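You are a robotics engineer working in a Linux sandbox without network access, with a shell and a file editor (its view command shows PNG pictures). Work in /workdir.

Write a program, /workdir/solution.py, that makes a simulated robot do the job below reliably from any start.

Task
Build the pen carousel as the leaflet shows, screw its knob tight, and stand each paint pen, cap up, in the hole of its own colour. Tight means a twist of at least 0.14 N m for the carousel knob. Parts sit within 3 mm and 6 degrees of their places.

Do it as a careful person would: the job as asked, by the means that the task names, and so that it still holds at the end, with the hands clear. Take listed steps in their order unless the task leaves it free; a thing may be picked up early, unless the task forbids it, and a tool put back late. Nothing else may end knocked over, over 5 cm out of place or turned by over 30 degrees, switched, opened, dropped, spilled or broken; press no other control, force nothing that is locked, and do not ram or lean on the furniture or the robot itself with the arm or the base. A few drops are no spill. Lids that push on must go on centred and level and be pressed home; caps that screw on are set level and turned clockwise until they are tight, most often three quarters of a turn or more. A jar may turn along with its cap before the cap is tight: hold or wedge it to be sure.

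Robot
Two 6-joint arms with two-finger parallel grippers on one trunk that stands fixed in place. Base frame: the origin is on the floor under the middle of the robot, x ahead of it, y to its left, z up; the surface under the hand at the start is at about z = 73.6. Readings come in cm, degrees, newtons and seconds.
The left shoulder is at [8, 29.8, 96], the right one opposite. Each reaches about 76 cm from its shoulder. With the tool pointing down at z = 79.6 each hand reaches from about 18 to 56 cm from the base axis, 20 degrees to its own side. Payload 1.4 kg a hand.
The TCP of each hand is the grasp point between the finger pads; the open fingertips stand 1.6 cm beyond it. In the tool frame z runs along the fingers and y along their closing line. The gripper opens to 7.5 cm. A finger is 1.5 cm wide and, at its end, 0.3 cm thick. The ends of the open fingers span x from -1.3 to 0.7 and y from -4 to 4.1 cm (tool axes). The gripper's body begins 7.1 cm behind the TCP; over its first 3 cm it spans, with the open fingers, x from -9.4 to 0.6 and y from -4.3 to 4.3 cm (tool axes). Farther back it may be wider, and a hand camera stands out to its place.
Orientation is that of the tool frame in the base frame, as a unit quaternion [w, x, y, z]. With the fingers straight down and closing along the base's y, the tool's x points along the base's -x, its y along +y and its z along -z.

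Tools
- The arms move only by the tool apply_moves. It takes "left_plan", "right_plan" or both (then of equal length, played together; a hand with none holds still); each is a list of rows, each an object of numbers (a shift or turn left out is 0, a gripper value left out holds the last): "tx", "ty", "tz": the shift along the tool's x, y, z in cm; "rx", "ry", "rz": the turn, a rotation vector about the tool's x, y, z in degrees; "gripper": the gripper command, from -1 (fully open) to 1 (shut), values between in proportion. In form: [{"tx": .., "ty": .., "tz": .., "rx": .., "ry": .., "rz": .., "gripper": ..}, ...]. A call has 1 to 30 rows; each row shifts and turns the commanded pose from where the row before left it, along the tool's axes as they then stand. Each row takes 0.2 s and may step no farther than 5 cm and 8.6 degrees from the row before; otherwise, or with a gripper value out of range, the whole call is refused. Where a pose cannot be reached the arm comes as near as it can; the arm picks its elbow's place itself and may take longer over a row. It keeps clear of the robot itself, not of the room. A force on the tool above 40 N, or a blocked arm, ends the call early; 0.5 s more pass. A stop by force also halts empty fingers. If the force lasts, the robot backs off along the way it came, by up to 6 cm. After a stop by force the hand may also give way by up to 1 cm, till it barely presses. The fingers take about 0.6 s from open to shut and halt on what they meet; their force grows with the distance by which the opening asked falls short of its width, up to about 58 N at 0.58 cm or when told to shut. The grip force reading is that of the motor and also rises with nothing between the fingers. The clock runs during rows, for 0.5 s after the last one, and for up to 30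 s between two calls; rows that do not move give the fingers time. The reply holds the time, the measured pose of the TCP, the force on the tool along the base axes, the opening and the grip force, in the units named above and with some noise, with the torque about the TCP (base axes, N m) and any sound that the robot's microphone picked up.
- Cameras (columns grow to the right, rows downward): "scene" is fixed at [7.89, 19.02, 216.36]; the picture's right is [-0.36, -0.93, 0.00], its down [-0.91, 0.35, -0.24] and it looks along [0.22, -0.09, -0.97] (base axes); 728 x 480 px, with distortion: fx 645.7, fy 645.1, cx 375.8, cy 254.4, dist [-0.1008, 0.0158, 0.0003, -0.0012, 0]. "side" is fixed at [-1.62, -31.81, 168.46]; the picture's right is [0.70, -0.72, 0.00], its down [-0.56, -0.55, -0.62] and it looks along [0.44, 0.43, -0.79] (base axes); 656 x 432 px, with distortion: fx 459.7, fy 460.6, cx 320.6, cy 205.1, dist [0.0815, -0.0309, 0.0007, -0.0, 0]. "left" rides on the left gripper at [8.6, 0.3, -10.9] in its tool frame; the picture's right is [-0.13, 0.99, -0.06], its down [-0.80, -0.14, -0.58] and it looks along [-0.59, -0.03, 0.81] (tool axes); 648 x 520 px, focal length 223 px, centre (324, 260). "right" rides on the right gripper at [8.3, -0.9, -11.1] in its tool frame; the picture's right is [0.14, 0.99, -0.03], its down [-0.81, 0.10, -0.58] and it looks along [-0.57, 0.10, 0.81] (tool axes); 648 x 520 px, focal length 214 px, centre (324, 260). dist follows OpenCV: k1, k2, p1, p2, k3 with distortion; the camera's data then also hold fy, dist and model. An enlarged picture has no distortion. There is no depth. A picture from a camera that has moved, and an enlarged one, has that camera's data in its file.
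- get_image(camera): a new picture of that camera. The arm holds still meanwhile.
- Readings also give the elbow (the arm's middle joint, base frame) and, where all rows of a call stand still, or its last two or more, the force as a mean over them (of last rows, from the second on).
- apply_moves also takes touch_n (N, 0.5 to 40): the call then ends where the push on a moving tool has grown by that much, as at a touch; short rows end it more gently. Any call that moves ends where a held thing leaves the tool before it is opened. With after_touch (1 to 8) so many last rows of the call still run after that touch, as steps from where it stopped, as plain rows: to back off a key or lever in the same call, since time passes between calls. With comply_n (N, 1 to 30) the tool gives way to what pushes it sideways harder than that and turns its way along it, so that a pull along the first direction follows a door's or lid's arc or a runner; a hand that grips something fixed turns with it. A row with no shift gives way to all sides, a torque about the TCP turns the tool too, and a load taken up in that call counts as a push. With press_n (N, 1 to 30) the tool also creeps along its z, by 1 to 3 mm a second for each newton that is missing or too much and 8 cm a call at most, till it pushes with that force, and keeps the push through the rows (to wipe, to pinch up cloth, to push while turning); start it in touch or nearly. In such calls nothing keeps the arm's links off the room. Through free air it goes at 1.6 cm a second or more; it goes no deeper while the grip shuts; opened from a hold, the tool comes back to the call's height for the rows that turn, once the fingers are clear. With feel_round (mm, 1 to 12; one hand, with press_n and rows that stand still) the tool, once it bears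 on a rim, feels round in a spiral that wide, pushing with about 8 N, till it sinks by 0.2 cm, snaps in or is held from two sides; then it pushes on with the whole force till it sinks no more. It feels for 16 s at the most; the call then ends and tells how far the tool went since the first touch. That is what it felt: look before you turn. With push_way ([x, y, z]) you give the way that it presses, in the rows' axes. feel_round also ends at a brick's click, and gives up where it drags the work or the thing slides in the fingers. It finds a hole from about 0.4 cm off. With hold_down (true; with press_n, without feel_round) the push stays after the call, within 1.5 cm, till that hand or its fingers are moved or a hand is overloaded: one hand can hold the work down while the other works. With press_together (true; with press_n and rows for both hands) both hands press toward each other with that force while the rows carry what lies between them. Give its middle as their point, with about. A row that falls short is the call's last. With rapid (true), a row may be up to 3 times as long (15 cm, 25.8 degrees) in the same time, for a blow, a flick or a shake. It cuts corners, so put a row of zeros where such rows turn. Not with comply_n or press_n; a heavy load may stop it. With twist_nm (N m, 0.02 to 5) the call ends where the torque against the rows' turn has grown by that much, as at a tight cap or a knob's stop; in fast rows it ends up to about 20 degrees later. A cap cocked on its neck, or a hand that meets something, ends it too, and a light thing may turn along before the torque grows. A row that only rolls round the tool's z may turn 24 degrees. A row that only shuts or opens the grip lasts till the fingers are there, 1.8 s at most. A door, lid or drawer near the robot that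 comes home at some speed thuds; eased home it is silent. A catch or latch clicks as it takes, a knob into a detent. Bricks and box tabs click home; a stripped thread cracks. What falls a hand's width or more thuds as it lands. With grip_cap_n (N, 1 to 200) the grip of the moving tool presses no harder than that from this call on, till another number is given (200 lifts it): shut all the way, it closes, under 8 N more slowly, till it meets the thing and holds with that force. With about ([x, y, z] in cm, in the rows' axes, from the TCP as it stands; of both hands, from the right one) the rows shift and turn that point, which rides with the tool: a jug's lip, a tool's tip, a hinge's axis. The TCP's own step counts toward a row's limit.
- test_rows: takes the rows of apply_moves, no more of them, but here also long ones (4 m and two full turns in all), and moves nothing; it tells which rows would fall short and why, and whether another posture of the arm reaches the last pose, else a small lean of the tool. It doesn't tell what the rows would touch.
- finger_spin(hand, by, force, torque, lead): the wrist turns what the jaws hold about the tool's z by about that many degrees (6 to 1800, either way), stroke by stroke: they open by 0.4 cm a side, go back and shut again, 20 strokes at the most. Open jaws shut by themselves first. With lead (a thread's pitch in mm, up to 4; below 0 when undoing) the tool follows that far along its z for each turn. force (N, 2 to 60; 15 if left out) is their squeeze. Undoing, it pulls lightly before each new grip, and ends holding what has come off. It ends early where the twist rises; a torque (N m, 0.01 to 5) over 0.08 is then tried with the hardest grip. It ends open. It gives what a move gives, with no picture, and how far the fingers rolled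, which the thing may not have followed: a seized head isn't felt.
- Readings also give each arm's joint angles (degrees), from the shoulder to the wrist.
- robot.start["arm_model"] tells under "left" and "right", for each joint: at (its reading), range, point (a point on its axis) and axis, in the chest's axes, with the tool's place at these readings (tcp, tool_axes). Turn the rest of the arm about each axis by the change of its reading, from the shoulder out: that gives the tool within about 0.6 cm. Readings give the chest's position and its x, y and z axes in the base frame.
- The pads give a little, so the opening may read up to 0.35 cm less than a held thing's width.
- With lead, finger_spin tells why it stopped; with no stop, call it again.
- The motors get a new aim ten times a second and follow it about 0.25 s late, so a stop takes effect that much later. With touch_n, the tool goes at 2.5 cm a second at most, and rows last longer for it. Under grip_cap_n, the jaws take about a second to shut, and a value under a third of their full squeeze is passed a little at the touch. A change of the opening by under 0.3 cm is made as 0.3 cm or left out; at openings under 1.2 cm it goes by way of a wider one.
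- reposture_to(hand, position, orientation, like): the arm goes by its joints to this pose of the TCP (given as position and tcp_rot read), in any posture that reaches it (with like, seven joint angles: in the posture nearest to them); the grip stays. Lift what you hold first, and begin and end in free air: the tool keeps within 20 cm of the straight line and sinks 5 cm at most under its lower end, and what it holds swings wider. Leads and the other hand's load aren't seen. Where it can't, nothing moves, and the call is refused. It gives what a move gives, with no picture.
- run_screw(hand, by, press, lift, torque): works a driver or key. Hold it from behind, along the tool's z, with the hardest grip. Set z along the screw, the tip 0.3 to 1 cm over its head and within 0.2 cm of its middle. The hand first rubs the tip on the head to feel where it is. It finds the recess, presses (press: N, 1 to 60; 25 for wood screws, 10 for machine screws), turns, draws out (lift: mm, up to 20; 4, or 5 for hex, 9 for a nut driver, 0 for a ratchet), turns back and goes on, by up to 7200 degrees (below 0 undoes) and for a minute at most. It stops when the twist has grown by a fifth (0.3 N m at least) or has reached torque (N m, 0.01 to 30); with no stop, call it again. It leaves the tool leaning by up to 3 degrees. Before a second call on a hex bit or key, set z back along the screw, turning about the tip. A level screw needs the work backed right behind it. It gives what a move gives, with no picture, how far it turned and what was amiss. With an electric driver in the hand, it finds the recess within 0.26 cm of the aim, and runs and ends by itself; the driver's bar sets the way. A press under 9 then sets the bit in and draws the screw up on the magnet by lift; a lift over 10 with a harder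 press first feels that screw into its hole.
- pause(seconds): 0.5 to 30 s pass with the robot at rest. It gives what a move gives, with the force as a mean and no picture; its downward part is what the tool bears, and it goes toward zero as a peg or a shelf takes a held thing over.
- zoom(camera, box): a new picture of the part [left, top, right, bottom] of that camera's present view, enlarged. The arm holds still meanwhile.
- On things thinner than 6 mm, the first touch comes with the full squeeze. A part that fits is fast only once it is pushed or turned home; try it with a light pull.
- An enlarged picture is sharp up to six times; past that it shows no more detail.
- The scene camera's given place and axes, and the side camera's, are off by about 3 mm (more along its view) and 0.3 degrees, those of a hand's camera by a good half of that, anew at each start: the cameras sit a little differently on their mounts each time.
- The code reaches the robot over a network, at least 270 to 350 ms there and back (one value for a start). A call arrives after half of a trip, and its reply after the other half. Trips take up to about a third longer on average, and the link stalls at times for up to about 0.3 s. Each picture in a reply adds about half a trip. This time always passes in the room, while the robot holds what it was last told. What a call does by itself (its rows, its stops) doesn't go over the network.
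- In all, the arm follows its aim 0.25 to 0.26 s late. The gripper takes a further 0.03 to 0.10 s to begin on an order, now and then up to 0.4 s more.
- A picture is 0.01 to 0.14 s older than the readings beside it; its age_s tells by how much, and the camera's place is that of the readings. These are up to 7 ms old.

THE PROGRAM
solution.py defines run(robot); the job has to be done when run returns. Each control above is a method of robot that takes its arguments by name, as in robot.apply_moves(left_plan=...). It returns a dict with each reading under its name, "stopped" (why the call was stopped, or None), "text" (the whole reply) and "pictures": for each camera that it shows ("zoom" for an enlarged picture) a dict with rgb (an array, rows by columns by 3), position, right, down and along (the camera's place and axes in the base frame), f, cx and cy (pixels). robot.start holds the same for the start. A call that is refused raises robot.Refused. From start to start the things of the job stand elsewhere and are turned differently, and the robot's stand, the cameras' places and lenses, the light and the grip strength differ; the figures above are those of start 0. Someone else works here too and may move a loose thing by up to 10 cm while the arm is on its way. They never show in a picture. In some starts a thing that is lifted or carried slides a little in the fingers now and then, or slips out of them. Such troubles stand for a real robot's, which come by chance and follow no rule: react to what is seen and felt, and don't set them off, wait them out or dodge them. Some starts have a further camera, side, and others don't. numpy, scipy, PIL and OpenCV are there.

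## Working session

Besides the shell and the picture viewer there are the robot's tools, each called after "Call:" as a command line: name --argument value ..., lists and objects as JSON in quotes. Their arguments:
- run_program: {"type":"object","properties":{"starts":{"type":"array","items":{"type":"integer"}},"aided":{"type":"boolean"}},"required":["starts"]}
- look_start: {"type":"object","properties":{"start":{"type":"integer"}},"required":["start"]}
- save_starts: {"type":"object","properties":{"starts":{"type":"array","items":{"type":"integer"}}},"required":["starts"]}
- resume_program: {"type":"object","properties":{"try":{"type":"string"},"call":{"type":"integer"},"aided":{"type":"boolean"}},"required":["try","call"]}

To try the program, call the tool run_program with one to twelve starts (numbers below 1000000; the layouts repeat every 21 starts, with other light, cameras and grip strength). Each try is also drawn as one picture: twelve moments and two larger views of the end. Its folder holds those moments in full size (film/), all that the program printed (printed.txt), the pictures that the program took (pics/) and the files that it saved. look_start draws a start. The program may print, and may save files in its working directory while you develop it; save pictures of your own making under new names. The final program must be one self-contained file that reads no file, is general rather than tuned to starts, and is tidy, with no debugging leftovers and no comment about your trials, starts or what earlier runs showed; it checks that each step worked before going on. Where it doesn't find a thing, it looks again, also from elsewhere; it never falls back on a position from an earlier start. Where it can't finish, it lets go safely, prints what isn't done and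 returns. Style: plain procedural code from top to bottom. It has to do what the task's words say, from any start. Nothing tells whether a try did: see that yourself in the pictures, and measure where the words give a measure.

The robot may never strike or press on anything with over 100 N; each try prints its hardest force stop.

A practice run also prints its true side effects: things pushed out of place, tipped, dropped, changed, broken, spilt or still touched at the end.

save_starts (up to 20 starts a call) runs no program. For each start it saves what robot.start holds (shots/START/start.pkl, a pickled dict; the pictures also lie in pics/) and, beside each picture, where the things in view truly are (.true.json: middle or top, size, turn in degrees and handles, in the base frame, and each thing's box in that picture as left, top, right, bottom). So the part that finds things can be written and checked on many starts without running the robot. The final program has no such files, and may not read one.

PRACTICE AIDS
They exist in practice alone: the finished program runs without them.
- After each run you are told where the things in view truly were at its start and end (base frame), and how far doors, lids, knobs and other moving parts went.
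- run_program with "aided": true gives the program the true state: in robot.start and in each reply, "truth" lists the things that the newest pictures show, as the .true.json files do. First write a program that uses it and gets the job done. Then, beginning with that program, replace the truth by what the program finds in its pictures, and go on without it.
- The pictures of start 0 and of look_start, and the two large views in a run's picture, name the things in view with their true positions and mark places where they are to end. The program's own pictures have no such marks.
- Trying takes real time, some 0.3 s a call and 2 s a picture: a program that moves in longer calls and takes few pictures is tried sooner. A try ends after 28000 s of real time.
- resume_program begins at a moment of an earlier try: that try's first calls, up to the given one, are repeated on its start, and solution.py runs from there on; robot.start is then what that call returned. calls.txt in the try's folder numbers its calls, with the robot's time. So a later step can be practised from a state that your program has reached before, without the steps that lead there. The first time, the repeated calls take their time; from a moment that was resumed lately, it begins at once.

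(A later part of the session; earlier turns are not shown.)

```bash
cd /workdir && cat src/00_head.py src/10_geom.py src/20_motion.py src/25_gripper.py
```

```text
"""Builds the pen carousel, screws its knob tight and stands the twelve paint pens in it.

Lengths are in cm and angles in degrees. A pose is a 4 x 4 matrix. The state of the job lives in one
namespace, `job`, that the functions hand to each other.
"""
from types import SimpleNamespace

import cv2
import numpy as np
from scipy.ndimage import gaussian_filter
from scipy.optimize import linear_sum_assignment
from scipy.spatial import ConvexHull

cv2.setNumThreads(1)

SIDE = {"left": 1, "right": -1}
OTHER = {"left": "right", "right": "left"}
UP = np.array([0.0, 0.0, 1.0])
WIDE_OPEN = 7.5
TABLE_Z = 73.8  # roughly; the cameras measure the true height
GRIP_FORCE = 20  # N
TIGHT = 0.14  # N m
RANDOM = np.random.default_rng(0)


# ---------------------------------------------------------------- poses and arm kinematics

TOOL_DOWN = np.diag([-1.0, 1.0, -1.0, 1.0])
JOINT_LOW = np.array([-140.0, -85.0, -62.0, -174.0, -84.0, -114.0])
JOINT_HIGH = np.array([140.0, 115.0, 80.0, -4.0, 84.0, 114.0])


def norm(v):
    return np.linalg.norm(v, axis=-1)


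def unit(v):
    return v / np.maximum(norm(v), 1e-12)[..., None]


def wrap(angle):
    return (angle + 180) % 360 - 180


def heading(angle):
    a = np.radians(angle)
    return np.stack([np.cos(a), np.sin(a), 0 * a], -1)


def bearing_of(v):
    return np.degrees(np.arctan2(v[..., 1], v[..., 0]))


def grid(xs, ys):
    return np.dstack([*np.meshgrid(xs, ys), np.zeros((len(ys), len(xs)))])


def shift(v):
    v = np.asarray(v, float)
    pose = np.tile(np.eye(4), v.shape[:-1] + (1, 1))
    pose[..., :3, 3] = v
    return pose


def turn(axis, angle):
    i, j = {"x": (1, 2), "y": (2, 0), "z": (0, 1)}[axis]
    a = np.radians(angle)
    pose = np.tile(np.eye(4), np.shape(a) + (1, 1))
    pose[..., i, i] = pose[..., j, j] = np.cos(a)
    pose[..., j, i] = np.sin(a)
    pose[..., i, j] = -np.sin(a)
    return pose


def to_pose(six):
    """The pose for a shift and a rotation vector."""
    pose = shift(six[:3])
    pose[:3, :3] = cv2.Rodrigues(np.radians(np.asarray(six[3:6], float)))[0]
    return pose


def to_six(pose):
    return np.r_[pose[:3, 3], np.degrees(cv2.Rodrigues(pose[:3, :3].copy())[0][:, 0])]


def inv(pose):
    back = shift(-(pose[..., None, :3, 3] @ pose[..., :3, :3])[..., 0, :])
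    back[..., :3, :3] = np.swapaxes(pose[..., :3, :3], -1, -2)
    return back


def apply(pose, points):
    return np.asarray(points, float) @ pose[:3, :3].T + pose[:3, 3]


def apply_all(poses, points):
    return points @ np.swapaxes(poses[..., :3, :3], -1, -2) + poses[..., None, :3, 3]


def lifted(pose, height):
    return shift(np.multiply.outer(height, UP)) @ pose


def swing(a, b):
    """The least rotation that takes direction a to direction b."""
    axis = np.cross(a, b) + 1e-9 * np.cross(a, [0.6, 0.8, 0.0])
    return to_pose(np.r_[0, 0, 0, unit(axis) * angle_between(a, b)])


def angle_between(a, b):
    return np.degrees(np.arctan2(norm(np.cross(a, b)), np.dot(a, b)))


def about(point, rotation):
    return shift(point) @ rotation @ shift(-np.asarray(point))


def spun_like(pose, model):
    """The pose of a round thing, spun about its own axis to be most like another."""
    return shift(pose[:3, 3]) @ swing(model[:3, 2], pose[:3, 2]) @ shift(-model[:3, 3]) @ model


def tool_pose(point, yaw, lean):
    """The tool at a point, closing level, its fingers leaning from straight down toward the heading yaw."""
    return shift(point) @ turn("z", yaw) @ turn("y", -np.asarray(lean)) @ TOOL_DOWN


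def shoulder(hand):
    return np.array([6.0, 30.0 * SIDE[hand], 96.0])


def arm_pose(hand, joints):
    a = np.moveaxis(np.asarray(joints, float), -1, 0)
    return (shift(shoulder(hand)) @ turn("z", a[0]) @ shift([2, 0, 0]) @ turn("y", a[1]) @ shift([0, 0, 26.4])
            @ turn("y", a[2]) @ shift([24.5, 0, 6]) @ turn("y", a[3]) @ shift([0, 0, -7.4])
            @ turn("x", a[4]) @ turn("z", a[5]) @ shift([-4.4, 0, -16.63]) @ TOOL_DOWN)


def arm_joints(hand, pose):
    """The joint angles for a tool pose; where it is out of reach, those of the arm stretched toward it."""
    wrist = pose[..., :3, :] @ [-4.4, 0, -16.63, 1] - shoulder(hand)
    waist = bearing_of(wrist)
    m = turn("z", -waist) @ pose @ TOOL_DOWN
    pitch = np.arctan2(m[..., 0, 2], m[..., 2, 2])
    side = -np.arcsin(np.clip(m[..., 1, 2], -1, 1))
    roll = np.arctan2(m[..., 1, 0], m[..., 1, 1])
    out, up = norm(wrist[..., :2]) - 2 + 7.4 * np.sin(pitch), wrist[..., 2] + 7.4 * np.cos(pitch)
    upper, fore, span = 26.4, np.hypot(24.5, 6), np.hypot(out, up)
    elbow = np.arccos(np.clip((span ** 2 - upper ** 2 - fore ** 2) / (2 * upper * fore), -1, 1)) - np.arctan2(24.5, 6)
    lift = np.arctan2(out, up) - np.arccos(np.clip((span ** 2 + upper ** 2 - fore ** 2) / (2 * span * upper), -1, 1))
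    return np.stack([waist, *np.degrees([lift, elbow, pitch - lift - elbow, side, roll])], -1)


def joint_room(hand, pose):
    """How many degrees the joint nearest to its limit has left at a pose; negative where out of reach."""
    joints = arm_joints(hand, pose)
    return np.minimum(joints - JOINT_LOW, JOINT_HIGH - joints).min(-1)


# How far an arm's errors spread: shift and turn of its base, the joints' offsets, their gains, the sag of three joints,
# the waist's play, and shift and turn of the tool.
ERROR_SPREAD = np.r_[0.5, 0.4, 0.5, 0.4, 0.8, 0.8, 0.8, 0.5, 0.5, 3, 2, 2, [0.15] * 6, [0.25] * 3, 0.04, [0.3] * 6]


def true_pose(hand, errors, joints, play):
    """Where the tool truly is at these joint readings; play (-1 to 1) tells which way the waist last turned."""
    joints = np.asarray(joints, float)
    upper, fore, wrist = np.radians(np.moveaxis(np.cumsum(joints[..., 1:4], -1), -1, 0))
    on_wrist = -12 * np.sin(wrist)
    on_elbow = on_wrist + 34 * np.cos(fore) + 8 * np.sin(fore)
    load = np.stack([on_elbow / 50 + np.sin(upper), on_elbow / 50, on_wrist / 12], -1)
    bent = joints * ([1, 1, 1, 1, 0.992, 1] + errors[12:18] / 50) + errors[6:12]
    bent[..., 1:4] += (errors[18:21] + [0.3, 0.1, 0.3]) * load
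    bent[..., 0] -= (errors[21] + 0.1) * play
    # The base's error makes up for the wrist's offset. It acts through the joints, so it fades as the arm stretches.
    base = about(shoulder(hand), to_pose(np.r_[errors[0] + 0.42 * errors[9], errors[1:6]] / 1000))
    change = 1000 * (arm_joints(hand, base @ arm_pose(hand, joints)) - joints)
    bent += change / np.maximum(abs(change).max(-1, keepdims=True) / 8, 1)
    return arm_pose(hand, bent) @ to_pose(errors[22:])


# ---------------------------------------------------------------- moving

ROW_GRAIN = np.array([100, 100, 100, 10, 10, 10])  # steps to a cm or degree; the robot rounds finer rows off


def read_pose(reply, hand):
    w, *axis = reply[hand + "_tcp_rot"]
    angle = 2 * np.degrees(np.arctan2(norm(axis), w))
    return to_pose(np.r_[reply[hand + "_position"], unit(np.array(axis)) * angle])


def take_readings(job, reply):
    job.reply = reply
    for hand in SIDE:
        joints = arm_joints(hand, read_pose(reply, hand))
        job.play[hand] = np.clip(job.play[hand] + 10 * (joints[0] - job.joints.get(hand, joints)[0]), -1, 1)
        job.joints[hand] = joints


def gap(job, hand):
    return job.reply[hand + "_finger_gap"]


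def tool_now(job, hand):
    return true_pose(hand, job.errors[hand], job.joints[hand], job.play[hand])


def tool_error(job, hand, reading):
    """How the tool truly sits against a pose that the arm reads."""
    joints = np.maximum(arm_joints(hand, reading), JOINT_LOW)
    return inv(arm_pose(hand, joints)) @ true_pose(hand, job.errors[hand], joints, job.play[hand])


def reading_for(job, hand, pose):
    """The pose that the arm reads when its tool truly is at this one."""
    reading = pose
    for _ in range(4):
        reading = pose @ inv(tool_error(job, hand, reading))
    return reading


def aim_of(job, hand):
    """The true pose that the tool has last been sent to."""
    return job.command[hand] @ tool_error(job, hand, job.command[hand])


def in_steps(poses, step):
    """The way through some poses, without the first, in straight steps of at most that length."""
    steps = []
    for start, end in zip(poses, poses[1:]):
        change = to_six(inv(start) @ end)
        count = int(max(norm(change[:3]) / step, norm(change[3:]) / min(8, 6 * step))) + 1
        steps += [start @ to_pose(change * (i + 1) / count) for i in range(count)]
    return np.array(steps)


def command_after_stop(reply, hand, line):
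    """The commanded pose after a move that ended early: the measured one, or the nearest one on the move's line."""
    reached = read_pose(reply, hand)
    if "now the measured one" in reply["text"]:
        return reached
    poses = in_steps([line[0], *line], 0.1)
    return poses[norm(norm((poses - reached) * [10, 10, 10, 1])).argmin()]


def send(job, hand, readings, opening=None, **options):
    """Runs a hand through a list of commanded poses; tells whether it got to the end."""
    for first in range(0, len(readings), 30):
        rows, line = [], [job.command[hand]]
        for pose in readings[first:first + 30]:
            change = np.round(to_six(inv(line[-1]) @ pose) * ROW_GRAIN) / ROW_GRAIN
            line.append(line[-1] @ to_pose(change))
            rows.append(dict(zip(("tx", "ty", "tz", "rx", "ry", "rz"), change.tolist())))
            if opening is not None:
                rows[-1]["gripper"] = float(np.clip(1 - 2 * opening / WIDE_OPEN, -1, 1))
        try:
            take_readings(job, job.robot.apply_moves(**{hand + "_plan": rows}, **options))
        except job.robot.Refused:
            return False
        ended_early = job.reply["stopped"] or "out of reach" in job.reply["text"]
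        job.command[hand] = command_after_stop(job.reply, hand, line) if ended_early else line[-1]
        if norm(job.command[hand][:3, 3] - job.reply[hand + "_position"]) > 3:
            job.command[hand], ended_early = read_pose(job.reply, hand), True
        if ended_early:
            return False
    return True


def joint_path(job, hand, start, end):
    """Poses along the way between two on which all joints turn evenly."""
    a, b = arm_joints(hand, reading_for(job, hand, np.array([start, end])))
    strides = np.diff(arm_pose(hand, np.linspace(a, b, 9)), axis=0)
    count = int(8 * max(norm(strides[:, :3, 3]).max() / 2.7, norm(strides[:, :3, :3]).max() / 0.11)) + 2
    return true_pose(hand, job.errors[hand], np.linspace(a, b, count), job.play[hand])


def glide(job, hand, poses, step=3.0, **options):
    """Moves the tool in straight lines through true poses; tells whether it got to the end."""
    return send(job, hand, in_steps([job.command[hand], *reading_for(job, hand, np.array(poses))], step), **options)


def nudge(job, hand, way, step=0.5, **options):
    """Shifts the commanded pose along the base's axes."""
    return send(job, hand, in_steps([job.command[hand], shift(way) @ job.command[hand]], step), **options)


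def above_command(job, hand):
    return job.reply[hand + "_position"][2] - job.command[hand][2, 3]


def held_up(job, hand):
    """Whether the tool stays farther above its command than the joints' friction explains."""
    return job.reply["stopped"] or above_command(job, hand) > 0.95


def sink_to(job, hand, pose, within, point=(0, 0, 0)):
    """Sinks in ever shorter steps, making up for the joints' lag, till a point of the tool is that near to its place.

    Going down all the time keeps the friction in the joints the same. Gives the height that is left over.
    """
    for attempt in range(10):
        miss = apply(pose, point) - apply(tool_now(job, hand), point)
        deflected = attempt and norm(miss[:2]) > 0.85
        if deflected or held_up(job, hand) or max(norm(miss[:2]), -miss[2] / 1.5) < within * (1 + attempt / 6):
            break
        nudge(job, hand, np.clip(0.8 * miss, [-0.6, -0.6, -2.5], [0.6, 0.6, 0]), touch_n=6)
    return -miss[2]


def set_fingers(job, hand, opening, **options):
    send(job, hand, [job.command[hand]] * 2, opening, **options)


# ---------------------------------------------------------------- the gripper's shape

def convex(corners):
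    hull = ConvexHull(corners)
    return SimpleNamespace(corners=hull.points, faces=np.unique(hull.equations.round(4), axis=0))


def block(xs, ys, zs):
    return convex([(x, y, z) for x in xs for y in ys for z in zs])


def finger_piece(*cuts):
    """A piece of a finger between two cuts (z, least x, thickness), with y counted from its pad."""
    return convex([(x, y, z) for z, back, thick in cuts for x in (back, 0.6) for y in (0, thick)])


FINGER = [finger_piece((1.5, -0.9, 0.3), (-1.5, -3.6, 0.85)), finger_piece((-1.5, -3.6, 0.85), (-5.5, -9.4, 2.6)),
          finger_piece((-5.5, -10, 2.6), (-7.1, -10, 2.6))]
HAND_BODY = [block((-9.6, 0.7), (-4.3, 4.3), (-10.5, -6.3)), block((-7.4, -1.4), (-3, 3), (-20, -10)),
             block((-2, 10.5), (-2.1, 2.1), (-14.1, -10.5))]


def gripper_corners(opening):
    finger = np.vstack([piece.corners for piece in FINGER]) + [0, opening / 2, 0]
    return np.vstack([finger, finger * [1, -1, 1]] + [piece.corners for piece in HAND_BODY])


def trunk_room(readings):
    """How far the hand, and its camera's line of sight to the fingertips, stay from the robot's own trunk and shoulders."""
    balls = np.array([(x, side * y, z, radius) for side in (1, -1) for x, y, z, radius in
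                      [(9.3, 0.3, -12.3, 1.8), (-0.4, 3.4, 0.1, 2.5), (-6.6, 2.6, -7.0, 5.3), (-0.7, 4.7, -5.2, 2.9),
                       (7.0, 0, -8.7, 0.4), (5.5, 0, -6.6, 0.4), (4.0, 0, -4.5, 0.4), (2.5, 0, -2.4, 0.4)]])
    x, y, z = np.moveaxis(apply_all(readings, balls[:, :3]), -1, 0)
    trunk = norm(np.maximum(np.stack([x - 15.5, abs(y) - 42.2, abs(z - 81.25) - 4.05], -1), 0))
    shoulders = norm(np.stack([x - 5.7, abs(y) - 30, np.maximum(abs(z - 90.25) - 4.95, 0)], -1)) - 6
    return (np.minimum(trunk, shoulders) - balls[:, 3]).min(-1)


def gripper_distance(points, opening):
    """How far points, given in the tool's axes, lie outside the gripper."""
    mirrored = np.stack([points[..., 0], np.abs(points[..., 1]) - opening / 2, points[..., 2]], -1)
    return np.min([(p @ piece.faces[:, :3].T + piece.faces[:, 3]).max(-1)
                   for p, pieces in ((mirrored, FINGER), (points, HAND_BODY)) for piece in pieces], 0)


def behind_hands(hands, eye, points):
    """Which points a gripper hides from the eye; hands are pairs of a tool pose and an opening."""
    hidden = np.zeros(len(points), bool)
    for tool, opening in hands:
        frames = [(shift([0, -opening / 2, 0]) @ np.diag([1, side, 1, 1]) @ inv(tool), FINGER) for side in (1, -1)]
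        for frame, pieces in frames + [(inv(tool), HAND_BODY[:2])]:
            start, way = apply(frame, points), (eye - points) @ frame[:3, :3].T
            for piece in pieces:
                rate = way @ piece.faces[:, :3].T + 1e-12
                crossing = (0.12 - start @ piece.faces[:, :3].T - piece.faces[:, 3]) / rate
                hidden |= np.where(rate < 0, crossing, 0).max(1) < np.where(rate > 0, crossing, 1).min(1)
    return hidden
```

```bash
cd /workdir && cat src/30_pictures.py src/40_calib.py src/50_shapes.py
```

```text
# ---------------------------------------------------------------- pictures

def camera_pose(picture):
    pose = shift(picture["position"])
    u, _, v = np.linalg.svd(np.stack([picture[k] for k in ("right", "down", "along")], 1))
    pose[:3, :3] = u @ v
    return pose


def camera_now(job, camera):
    return tool_now(job, camera) @ job.true_mount[camera] if camera in SIDE else job.true_mount[camera]


def take_view(job, camera, box=None):
    """A picture with all that is needed to measure in it."""
    if box is None:
        picture = job.robot.get_image(camera=camera)["pictures"][camera]
    else:
        picture = job.robot.zoom(camera=camera, box=[int(round(b)) for b in box])["pictures"]["zoom"]
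    view = SimpleNamespace(camera=camera, rgb=np.ascontiguousarray(picture["rgb"]), f=picture["f"],
                           centre=np.array([picture["cx"], picture["cy"]]) - 0.5, screens=[])
    if camera in SIDE:
        view.joints = job.joints[camera] = arm_joints(camera, camera_pose(picture) @ inv(job.mount[camera]))
        view.play = job.play[camera]
    view.pose = camera_now(job, camera)
    view.hands = [(tool_now(job, hand), gap(job, hand)) for hand in SIDE]
    return view


def full_pixels(job, camera, points):
    """Where points lie in a camera's whole, distorted picture."""
    lens, local = job.lenses[camera], apply(inv(camera_now(job, camera)), points)
    flat = local[..., :2] / np.maximum(local[..., 2:], 0.1)
    square = norm(flat)[..., None] ** 2
    k1, k2 = lens.get("dist", (0, 0))[:2]
    return lens["f"] * flat * (1 + k1 * square + k2 * square ** 2) + [lens["cx"], lens["cy"]]


def look_at(job, camera, point, radius):
    """An enlarged view of the ball round a point."""
    size = np.array(job.lenses[camera]["rgb"].shape[1::-1], float)
    axes = camera_now(job, camera)[:3, :3].T
    pixels = np.clip(full_pixels(job, camera, point + radius * np.r_[axes, -axes]), 0, size)
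    span = size * np.clip((np.ptp(pixels, axis=0) / size).max(), 1 / 6, 1)
    corner = np.clip((pixels.min(0) + pixels.max(0) - span) / 2, 0, size - span)
    return take_view(job, camera, np.r_[corner, corner + span])


def project(view, points):
    """Pixel indices of points in a view."""
    local = (np.asarray(points, float) - view.pose[:3, 3]) @ view.pose[:3, :3]
    return view.f * local[..., :2] / np.maximum(local[..., 2:], 0.1) + view.centre


def rays(view, pixels):
    flat = (np.asarray(pixels, float) - view.centre) / view.f
    return unit(flat @ view.pose[:3, :2].T + view.pose[:3, 2])


def at_height(view, points, z):
    """Where the camera's rays through points meet the height z."""
    eye = view.pose[:3, 3]
    way = np.asarray(points, float) - eye
    return eye + way * ((z - eye[2]) / way[..., 2])[..., None]


def sample(image, pixels):
    count = pixels.size // 2
    rows = np.zeros((count // 512 + 1, 512, 2), np.float32)
    rows.reshape(-1, 2)[:count] = pixels.reshape(-1, 2)
    values = cv2.remap(image, rows, None, cv2.INTER_LINEAR).reshape(512 * len(rows), -1)
    return values[:count].reshape(pixels.shape[:-1] + image.shape[2:])


def in_picture(view, pixels, margin=2):
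    height, width = view.rgb.shape[:2]
    return ((pixels > margin) & (pixels < np.array([width, height]) - 1 - margin)).all(-1)


def altered(view, **changes):
    return SimpleNamespace(**{**vars(view), **changes})


def pixels_per_cm(view, point):
    return view.f / max((point - view.pose[:3, 3]) @ view.pose[:3, 2], 3)


def nearest_views(views, point, radius, count):
    """Cut-outs round a point from the views that show it largest."""
    cuts = []
    for view in sorted(views, key=lambda v: norm(v.pose[:3, 3] - point) / v.f):
        middle, half = project(view, point), (1.3 * radius + 1.5) * pixels_per_cm(view, point)
        if len(cuts) < count and in_picture(view, middle, half / 3) and not behind_hands(view.hands, view.pose[:3, 3], point[None])[0]:
            low, high = np.maximum(middle - half, 0).astype(int), (middle + half).astype(int)
            cuts.append(altered(view, rgb=view.rgb[low[1]:high[1], low[0]:high[0]].copy(), centre=view.centre - low))
    return cuts


def grey(rgb):
    return cv2.cvtColor(rgb, cv2.COLOR_RGB2GRAY)


PLAN_CORNER, PLAN_STEP, PLAN_SIZE = np.array([12.0, -62.0]), 0.1, (700, 1440)


def plan_view(view, image, z):
    """An image of the view, redrawn as a plan of the table at height z: x along its columns, y along its rows."""
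    grid = np.c_[PLAN_STEP * np.eye(3)[:, :2], np.r_[PLAN_CORNER, z] - view.pose[:3, 3]]
    lens = np.array([[view.f, 0, view.centre[0]], [0, view.f, view.centre[1]], [0, 0, 1]])
    warp = lens @ view.pose[:3, :3].T @ grid
    plan = cv2.warpPerspective(image, warp, PLAN_SIZE, flags=cv2.INTER_LINEAR | cv2.WARP_INVERSE_MAP)
    plan[warp[2, 0] * np.arange(PLAN_SIZE[0]) + warp[2, 2] < -warp[2, 1] * np.arange(PLAN_SIZE[1])[:, None]] = 0
    return plan


def from_plan(pixels, z):
    xy = PLAN_CORNER + PLAN_STEP * np.asarray(pixels, float)
    return np.concatenate([xy, np.full(xy.shape[:-1] + (1,), z)], -1)


def to_plan(points):
    return (np.asarray(points)[..., :2] - PLAN_CORNER) / PLAN_STEP


# ---------------------------------------------------------------- calibration of the arms and cameras

def gripper_mask(views):
    """The pixels of a hand's camera that stay dark in all its views: the gripper itself."""
    brightest = np.sort([grey(v.rgb) for v in views], 0)[-2]
    dark = cv2.morphologyEx((brightest < 0.7 * np.median(brightest)).astype(np.uint8), cv2.MORPH_OPEN, np.ones((3, 3)))
    return cv2.dilate(dark, np.ones((15, 15))) > 0


def features(view, hidden, z):
    """SIFT features of a view as it is and of its plan of the table: (pixels, descriptors, plan pixels) of each."""
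    sift = cv2.SIFT_create(900, contrastThreshold=0.02, enable_precise_upscale=True)
    image, free = grey(view.rgb), np.uint8(~hidden)
    near = np.zeros(PLAN_SIZE[::-1], np.uint8)
    cv2.circle(near, to_plan(view.pose[:3, 3]).astype(int).tolist(), int(0.2 * view.f / PLAN_STEP), 1, -1)
    near &= cv2.erode(plan_view(view, free, z), np.ones((15, 15)))
    x, y, w, h = cv2.boundingRect(near)
    window = np.s_[y:y + max(h, 16), x:x + max(w, 16)]
    found = []
    for on_plan, picture, mask in ((False, image, free), (True, plan_view(view, image, z)[window], near[window])):
        keys, words = sift.detectAndCompute(picture, mask)
        spots = np.array([k.pt for k in keys]).reshape(-1, 2) + np.multiply(on_plan, [x, y])
        words = np.sqrt(words / words.sum(1, keepdims=True)) if keys else np.zeros((0, 128))
        found.append((project(view, from_plan(spots, z)) if on_plan else spots, np.float16(words), spots))
    return found


def match_features(view_a, view_b, a, b, on_plan):
    """Pairs of indices of the features that look alike and fit one motion between the views."""
    if min(len(a[0]), len(b[0])) < 8:
        return []
    likeness = np.float32(a[1]) @ np.float32(b[1]).T
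    if on_plan:
        for k in (0, 1):
            likeness[np.abs(np.float32(a[2][:, k, None]) - np.float32(b[2][:, k])) > 7 / PLAN_STEP] = 0.7
    rows = np.arange(len(likeness))
    best, back = likeness.argmax(1), likeness.argmax(0)
    first = likeness[rows, best]
    likeness[rows, best] = 0
    rows = rows[(1 - first < 0.52 * (1 - likeness.max(1))) & (back[best] == rows) & (first > 0.9)]
    if len(rows) < 10:
        return []
    flat_a, flat_b = (a[0][rows] - view_a.centre) / view_a.f, (b[0][best[rows]] - view_b.centre) / view_b.f
    fits = cv2.findEssentialMat(flat_a, flat_b, np.eye(3), cv2.RANSAC, 0.99, 0.004, 60)[1]
    if fits is None or fits.sum() < 10:
        return []
    return [(i, best[i]) for i in rows[fits[:, 0] > 0]]


def find_tracks(views, found):
    """Points seen in three or more views: their places, and rows of (view, point, pixel)."""
    parent = {}

    def root(key):
        while parent.setdefault(key, key) != key:
            key = parent[key]
        return key

    for i in range(len(views)):
        for j in range(i):
            for kind in (0, 1) if views[i].camera in SIDE or views[j].camera in SIDE else ():
                for a, b in match_features(views[i], views[j], found[i][kind], found[j][kind], kind):
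                    parent[root((i, *found[i][kind][0][a]))] = root((j, *found[j][kind][0][b]))
    tracks = {}
    for key in list(parent):
        tracks.setdefault(root(key), []).append(key)
    points, sightings = [], []
    for track in tracks.values():
        if len(track) < 3 or len({key[0] for key in track}) < len(track):
            continue
        eyes = np.array([views[key[0]].pose[:3, 3] for key in track])
        ways = np.array([rays(views[key[0]], key[1:]) for key in track])
        across = np.eye(3) - ways[:, :, None] * ways[:, None]
        point = np.linalg.solve(across.sum(0) + 1e-9 * np.eye(3), np.einsum("nij,nj->i", across, eyes))
        if (unit(point - eyes) * ways).sum(1).min() > 0.99 and norm(point - eyes).min() > 8 and (ways @ ways.T).min() < 0.99:
            sightings += [(key[0], len(points), *key[1:]) for key in track]
            points.append(point)
    return np.array(points), np.array(sightings)


def view_poses(job, views, unknowns):
    """The cameras' true poses, given both arms' errors and the scene camera's in one vector."""
    poses = np.tile(job.mount["scene"] @ to_pose(unknowns[-6:]), (len(views), 1, 1))
    for hand, errors in zip(SIDE, unknowns[:-6].reshape(2, -1)):
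        own = [i for i, v in enumerate(views) if v.camera == hand]
        joints, play = [views[i].joints for i in own], np.array([views[i].play for i in own])
        poses[own] = true_pose(hand, errors, joints, play) @ job.mount[hand]
    return poses


def adjust_bundle(job, views, points, sightings):
    """Fits the arms' and the scene camera's errors to the tracks; gives them and the median miss in pixels."""
    prior = np.r_[ERROR_SPREAD, ERROR_SPREAD, 0.25, 0.25, 0.4, 0.25, 0.25, 0.25] ** -2.0
    unknowns = np.zeros(len(prior))
    seen_in, seen = sightings[:, 0].astype(int), sightings[:, 1].astype(int)
    focal = np.array([v.f for v in views])[seen_in, None]
    flat = (sightings[:, 2:] - np.array([v.centre for v in views])[seen_in]) / focal
    gain = np.minimum(focal, 900)
    for step in range(24):
        poses = view_poses(job, views, unknowns)
        if step % 2 == 0:
            rates = np.array([view_poses(job, views, unknowns + e) - poses for e in 1e-4 * np.eye(len(prior))]) * 1e4
            spin = rates[..., :3, :3] @ poses[:, :3, :3].transpose(0, 2, 1)
            by_unknown = np.concatenate([rates[..., :3, 3], spin[..., [2, 0, 1], [1, 2, 0]]], -1).reshape(len(prior), -1)
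        way, axes = points[seen] - poses[seen_in, :3, 3], poses[seen_in, :3, :3].transpose(0, 2, 1)
        local = np.einsum("nij,nj->ni", axes, way)
        depth = np.maximum(local[:, 2:], 3)
        miss = (local[:, :2] / depth - flat) * gain
        weight = 1 / np.hypot(1, norm(miss) / max(0.5, 15 * 0.75 ** step))[:, None]
        by_point = (axes[:, :2] - (local[:, :2] / depth)[..., None] * axes[:, 2:]) * (weight * gain / depth)[..., None]
        rows = np.concatenate([-by_point, np.cross(by_point, way[:, None]), by_point, (miss * weight)[..., None]], 2)
        products = rows.transpose(0, 2, 1) @ rows
        of_view, of_point = np.zeros((len(views), 6, 10)), np.zeros((len(points), 3, 4))
        np.add.at(of_view, seen_in, products[:, :6])
        np.add.at(of_point, seen, products[:, 6:9, 6:])
        mixed = np.zeros((len(points), 3, len(views), 6))
        mixed[seen, :, seen_in] = products[:, 6:9, :6]
        mixed = np.concatenate([mixed.reshape(len(points), 3, -1), of_point[..., 3:]], 2)
        solved = np.linalg.inv(of_point[..., :3] + 1e-3 * np.eye(3)) @ mixed
        system = -mixed[..., :-1].reshape(3 * len(points), -1).T @ solved.reshape(3 * len(points), -1)
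        for i, block in enumerate(of_view):
            system[6 * i:6 * i + 6, 6 * i:6 * i + 6] += block[:, :6]
            system[6 * i:6 * i + 6, -1] += block[:, 9]
        change = -np.linalg.solve(by_unknown @ system[:, :-1] @ by_unknown.T + np.diag(prior),
                                  by_unknown @ system[:, -1] + prior * unknowns)
        change *= 1 if step < 14 else 0.5
        unknowns += change
        points = points - solved @ np.r_[change @ by_unknown, 1]
    return unknowns, np.median(norm(miss))


def finger_offset(job, hand, views):
    """The shift of the tool that puts the fingers where the hand's camera sees them."""
    corners = np.array([(0.6, 1.55, -3.2), (0.6, 0.83, -1.6), (0.6, 0.52, -0.3), (0.6, 0.24, 1.4), (0.6, -0.05, 1.4),
                        (-0.9, 0.02, 1.45), (-3.6, 0.17, -1.5)]) + [0, WIDE_OPEN / 2, 0]
    points = np.linspace(corners[:-1], corners[1:], 8)[1:-1].reshape(-1, 3)
    tangents = np.tile(unit(np.diff(corners, axis=0)), (6, 1))
    fingers = SimpleNamespace(points=np.r_[points, points * [1, -1, 1]], tangents=np.r_[tangents, tangents * [1, -1, 1]],
                              tubes=np.zeros((0, 4)), pivot=0)
    bright = np.sort([grey(v.rgb) for v in views], 0)[-5:].mean(0).astype(np.uint8)
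    view = altered(views[0], rgb=np.dstack([bright] * 3), pose=job.mount[hand], hands=[])
    return locate(fingers, [np.eye(4)], 1.0, [view], [0.25, 0.25, 0.3, 0, 0, 0, 0]).pose


def calibrate(job, views, others):
    """Learns from overlapping views how arms and cameras are off their readings, and corrects these and other views."""
    own = {hand: [v for v in views if v.camera == hand] for hand in SIDE}
    masks = {hand: gripper_mask(own[hand]) for hand in SIDE}
    found = [features(v, masks.get(v.camera, np.zeros(v.rgb.shape[:2], bool)), job.mat_z) for v in views]
    unknowns, miss = adjust_bundle(job, views, *find_tracks(views, found))
    job.true_mount["scene"] = job.mount["scene"] @ to_pose(unknowns[-6:])
    for hand, errors in zip(SIDE, unknowns[:-6].reshape(2, -1)):
        offset = finger_offset(job, hand, own[hand])
        job.errors[hand] = np.r_[errors[:22], to_six(to_pose(errors[22:]) @ offset)]
        job.true_mount[hand] = inv(offset) @ job.mount[hand]
    for view, pose in zip(views + others, view_poses(job, views + others, unknowns)):
        view.pose = pose
        view.hands = [(pose @ inv(job.true_mount[view.camera]), WIDE_OPEN)] if view.camera in SIDE else []
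    return miss < 0.8


# ---------------------------------------------------------------- fitting turned shapes to the edges in pictures

def make_shape(tubes, rims, marks=()):
    """A turned shape: tubes (bore, radius, bottom, top), visible rims (radius, z) and circles (x, y, z, radius)."""
    points, tangents = [], []
    for *middle, radius in [(0, 0, z, radius) for radius, z in rims] + list(marks):
        angles = np.linspace(0, 360, int(np.clip(36 * radius, 20, 120)), endpoint=False)
        points.append(middle + radius * heading(angles))
        tangents.append(heading(angles + 90))
    tubes = np.array(tubes, float)
    return SimpleNamespace(tubes=tubes, points=np.vstack(points), tangents=np.vstack(tangents),
                           radius=tubes[:, 1].max(), height=tubes[:, 3].max(), pivot=tubes[:, 3].max() / 2)


def behind_shape(shape, eye, points):
    """Which points the shape hides from the eye, all in the shape's own axes."""
    bore, radius, bottom, top = (shape.tubes + [0.06, -0.06, 0.06, -0.06]).T[..., None]
    way = eye - points + 1e-9
    enter, leave = np.sort(np.clip([(z - points[:, 2]) / way[:, 2] for z in (bottom, top)], 0, 1), 0)
    nearest = np.clip(-(points * way)[:, :2].sum(1) / norm(way[:, :2]) ** 2, enter, leave)
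    off_axis = norm(points[:, :2] + np.array([nearest, enter, leave])[..., None] * way[:, :2])
    return ((leave > enter) & (off_axis[0] < radius) & (off_axis.max(0) > bore)).any(0)


def outline(shape, placed, view):
    """The shape's edge points that a view can see, in the shape's axes, and their normals in the picture."""
    eye = apply(np.linalg.inv(placed), view.pose[:3, 3])
    points, tangents = [shape.points], [shape.tangents]
    for _, radius, bottom, top in shape.tubes:
        graze = np.degrees(np.arccos(min(1, radius / norm(eye[:2]))))
        for side in (-graze, graze) if graze > 20 else ():
            points.append(radius * heading(bearing_of(eye) + side) + np.arange(bottom + 0.12, top - 0.08, 0.18)[:, None] * UP)
            tangents.append(0 * points[-1] + UP)
    points, tangents = np.vstack(points), np.vstack(tangents)
    seen = ~behind_shape(shape, eye, points) & in_picture(view, project(view, apply(placed, points)))
    points, tangents = points[seen], tangents[seen]
    world = apply(placed, points)
    seen = ~behind_hands(view.hands, view.pose[:3, 3], world)
    for other, its_place in view.screens:
        back = np.linalg.inv(its_place)
        seen &= ~behind_shape(other, apply(back, view.pose[:3, 3]), apply(back, world))
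    along = unit(project(view, apply(placed, points + 0.01 * tangents)) - project(view, world))
    return points[seen], along[seen, ::-1] * [1, -1]


def sized(pose, scale):
    return pose * [scale, scale, scale, 1]


def slopes(rgb, blur):
    """The slopes of the three colours along the columns and along the rows, with dark tones spread out."""
    image = cv2.GaussianBlur(np.sqrt(np.float32(rgb) + 8) * 20, (0, 0), blur)
    return [cv2.Sobel(image, cv2.CV_32F, *order, scale=1 / 8) for order in ((1, 0), (0, 1))]


def edge_field(view, zoom):
    """The direction of the edges in the view at a reduced size, as the cosine and sine of twice their angle."""
    across, down = slopes(cv2.resize(view.rgb, None, fx=zoom, fy=zoom, interpolation=cv2.INTER_AREA), 0.8)
    power = (across ** 2 + down ** 2).sum(2)
    power += 12 + 0.5 * cv2.dilate(power, np.ones((3, 3)))
    return 1.5 * np.dstack([(across ** 2 - down ** 2).sum(2), 2 * (across * down).sum(2)]) / power[..., None]


def doubled(normals):
    """The cosine and sine of twice the angle of each normal."""
    nx, ny = np.moveaxis(normals, -1, 0)
    return np.stack([nx ** 2 - ny ** 2, 2 * nx * ny], -1)


def rarity(normals):
    """Weights that let the few edges of one direction count against the many of another."""
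    weights = (np.exp(4 * (doubled(normals) @ doubled(normals).T - 1)).sum(1) + 2) ** -0.7
    return weights / weights.mean()


def search_shape(shape, pose, scale, views, spread):
    """Tries poses within twice the spread of a guess; gives the one that best follows the edges, and its score."""
    middle = apply(pose, UP * scale * shape.pivot)
    outlines = [outline(shape, sized(pose, scale), view) for view in views]
    best, span = np.zeros((1, 6)), 2 * np.array(spread[:6])
    for count, grain in zip((1500, 600, 400, 300), (0.22, 0.12, 0.07) if len(views) > 2 else (0.1, 0.07, 0.05, 0.04)):
        tries = RANDOM.choice(best, count) + span * RANDOM.uniform(-1, 1, (count, 6))
        moves = shift(middle + tries[:, :3]) @ turn("x", tries[:, 3]) @ turn("y", tries[:, 4]) @ turn("z", tries[:, 5]) @ shift(-middle)
        placed, scores = np.float32(moves @ sized(pose, scale)), np.zeros(count)
        for view, (points, normals) in zip(views, outlines):
            if len(points) < 8:
                continue
            some = np.s_[::len(points) // 160 + 1]
            zoom = min(1, 1 / (grain * pixels_per_cm(view, middle)))
            lens = np.c_[zoom * view.f * np.eye(3)[:, :2], np.r_[zoom * (view.centre + 0.5) - 0.5, 1]] @ inv(view.pose)[:3]
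            spots = np.float32(np.c_[points, np.ones(len(points))][some]) @ (np.float32(lens) @ placed).transpose(0, 2, 1)
            edges = sample(edge_field(view, zoom), spots[..., :2] / spots[..., 2:]).reshape(count, -1)
            wanted = doubled(normals[some]) * rarity(normals[some])[:, None]
            scores += edges @ np.float32(wanted).ravel() / max(len(wanted), 30) / len(views)
        best, span = tries[np.argsort(-scores)[:count // 50]], span / 3
    return moves[scores.argmax()] @ pose, scores.max()


def nearest_edges(gradient, pixels, normals, reach):
    """How far along each normal the best edge lies, in pixels, and how sure it is (0 to 1)."""
    steps = np.linspace(-1.3, 1.3, 2 * int(np.clip(1.5 * reach, 5, 20)) + 1) * reach
    across, down = (sample(g, pixels[:, None] + steps[:, None] * normals[:, None]) for g in gradient)
    nx, ny = normals.T[..., None, None]
    strength = norm(across * nx + down * ny)
    before, here, after = strength[:, :-2], strength[:, 1:-1], strength[:, 2:]
    straight = here > 2.2 * norm(down * nx - across * ny)[:, 1:-1]
    sure = np.where((here > before) & (here >= after) & straight, here ** 2 / (here ** 2 + 9), 0)
    best = np.arange(len(pixels)), (sure * here ** 0.3 * np.exp(-(steps[1:-1] / reach) ** 2)).argmax(1)
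    peak = (after - before)[best] / (2 * np.maximum((2 * here - before - after)[best], 1e-3))
    return steps[1:-1][best[1]] + np.clip(peak, -1, 1) * (steps[1] - steps[0]), sure[best]


def fit_shape(shape, pose, scale, views, spread, reach=0.2):
    """Pulls a shape onto the edges within reach (cm) of it.

    spread tells how far it may shift and turn along the base's axes and by which share it may grow. Each view
    may be a little off by itself. The result holds pose, scale, the length of the edges found and their share in each view.
    """
    gradients = [slopes(view.rgb, 1.0) for view in views]
    middle = apply(pose, UP * scale * shape.pivot)
    density = [pixels_per_cm(view, middle) for view in views]
    prior = (np.r_[spread, np.repeat(0.04 * np.array(density), 2)] + 1e-5) ** -2.0

    def placed(x):
        return about(middle, to_pose(x)) @ sized(pose, scale * (1 + x[6]))

    x = np.zeros(len(prior))
    for step, window in enumerate(np.r_[reach, np.geomspace(reach, 0.035, 8), 0.035]):
        if step % 4 == 0:
            outlines = [outline(shape, placed(x), view) for view in views]
        trials = np.array([placed(x[:7] + nudged) for nudged in 1e-4 * np.eye(8, 7, -1)])
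        system, pull, found, length = np.diag(prior), -prior * x, np.zeros(len(views)), 0
        for i, (view, (points, normals)) in enumerate(zip(views, outlines)):
            if len(points) < 8:
                continue
            pixels = project(view, points @ trials[:, :3, :3].transpose(0, 2, 1) + trials[:, None, :3, 3])
            width = max(window * density[i], 1.6)
            miss, sure = nearest_edges(gradients[i], pixels[0] + x[7 + 2 * i:9 + 2 * i], normals, width)
            sure *= np.maximum(1 - (miss / (1.3 * width)) ** 2, 0) ** 2
            rates = np.zeros((len(points), len(x)))
            rates[:, :7] = 1e4 * ((pixels[1:] - pixels[0]) * normals).sum(2).T
            rates[:, 7 + 2 * i:9 + 2 * i] = normals
            system += rates.T * sure @ rates / width ** 2
            pull += rates.T * sure @ miss / width ** 2
            found[i] = sure.sum() / max(len(points), 30)
            distinct = np.unique(np.round(pixels[0] / (0.15 * density[i])) @ [1, 1j], return_index=True)[1]
            length += 0.15 * (sure[distinct] > 0.3) @ rarity(normals[distinct])
        x += np.linalg.solve(system, pull)
    return SimpleNamespace(pose=about(middle, to_pose(x)) @ pose, scale=scale * (1 + x[6]), found=found, length=length,
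                           doubt=np.sqrt(np.diag(np.linalg.inv(system))[:7]), offsets=x[7:].reshape(-1, 2))


def locate(shape, guesses, scale, views, spread):
    """Searches round each guessed pose and fits the shape at the best find."""
    pose, score = max((search_shape(shape, guess, scale, views, spread) for guess in guesses), key=lambda found: found[1])
    fit = fit_shape(shape, pose, scale, views, spread, 0.15)
    fit.score = score
    return fit
```

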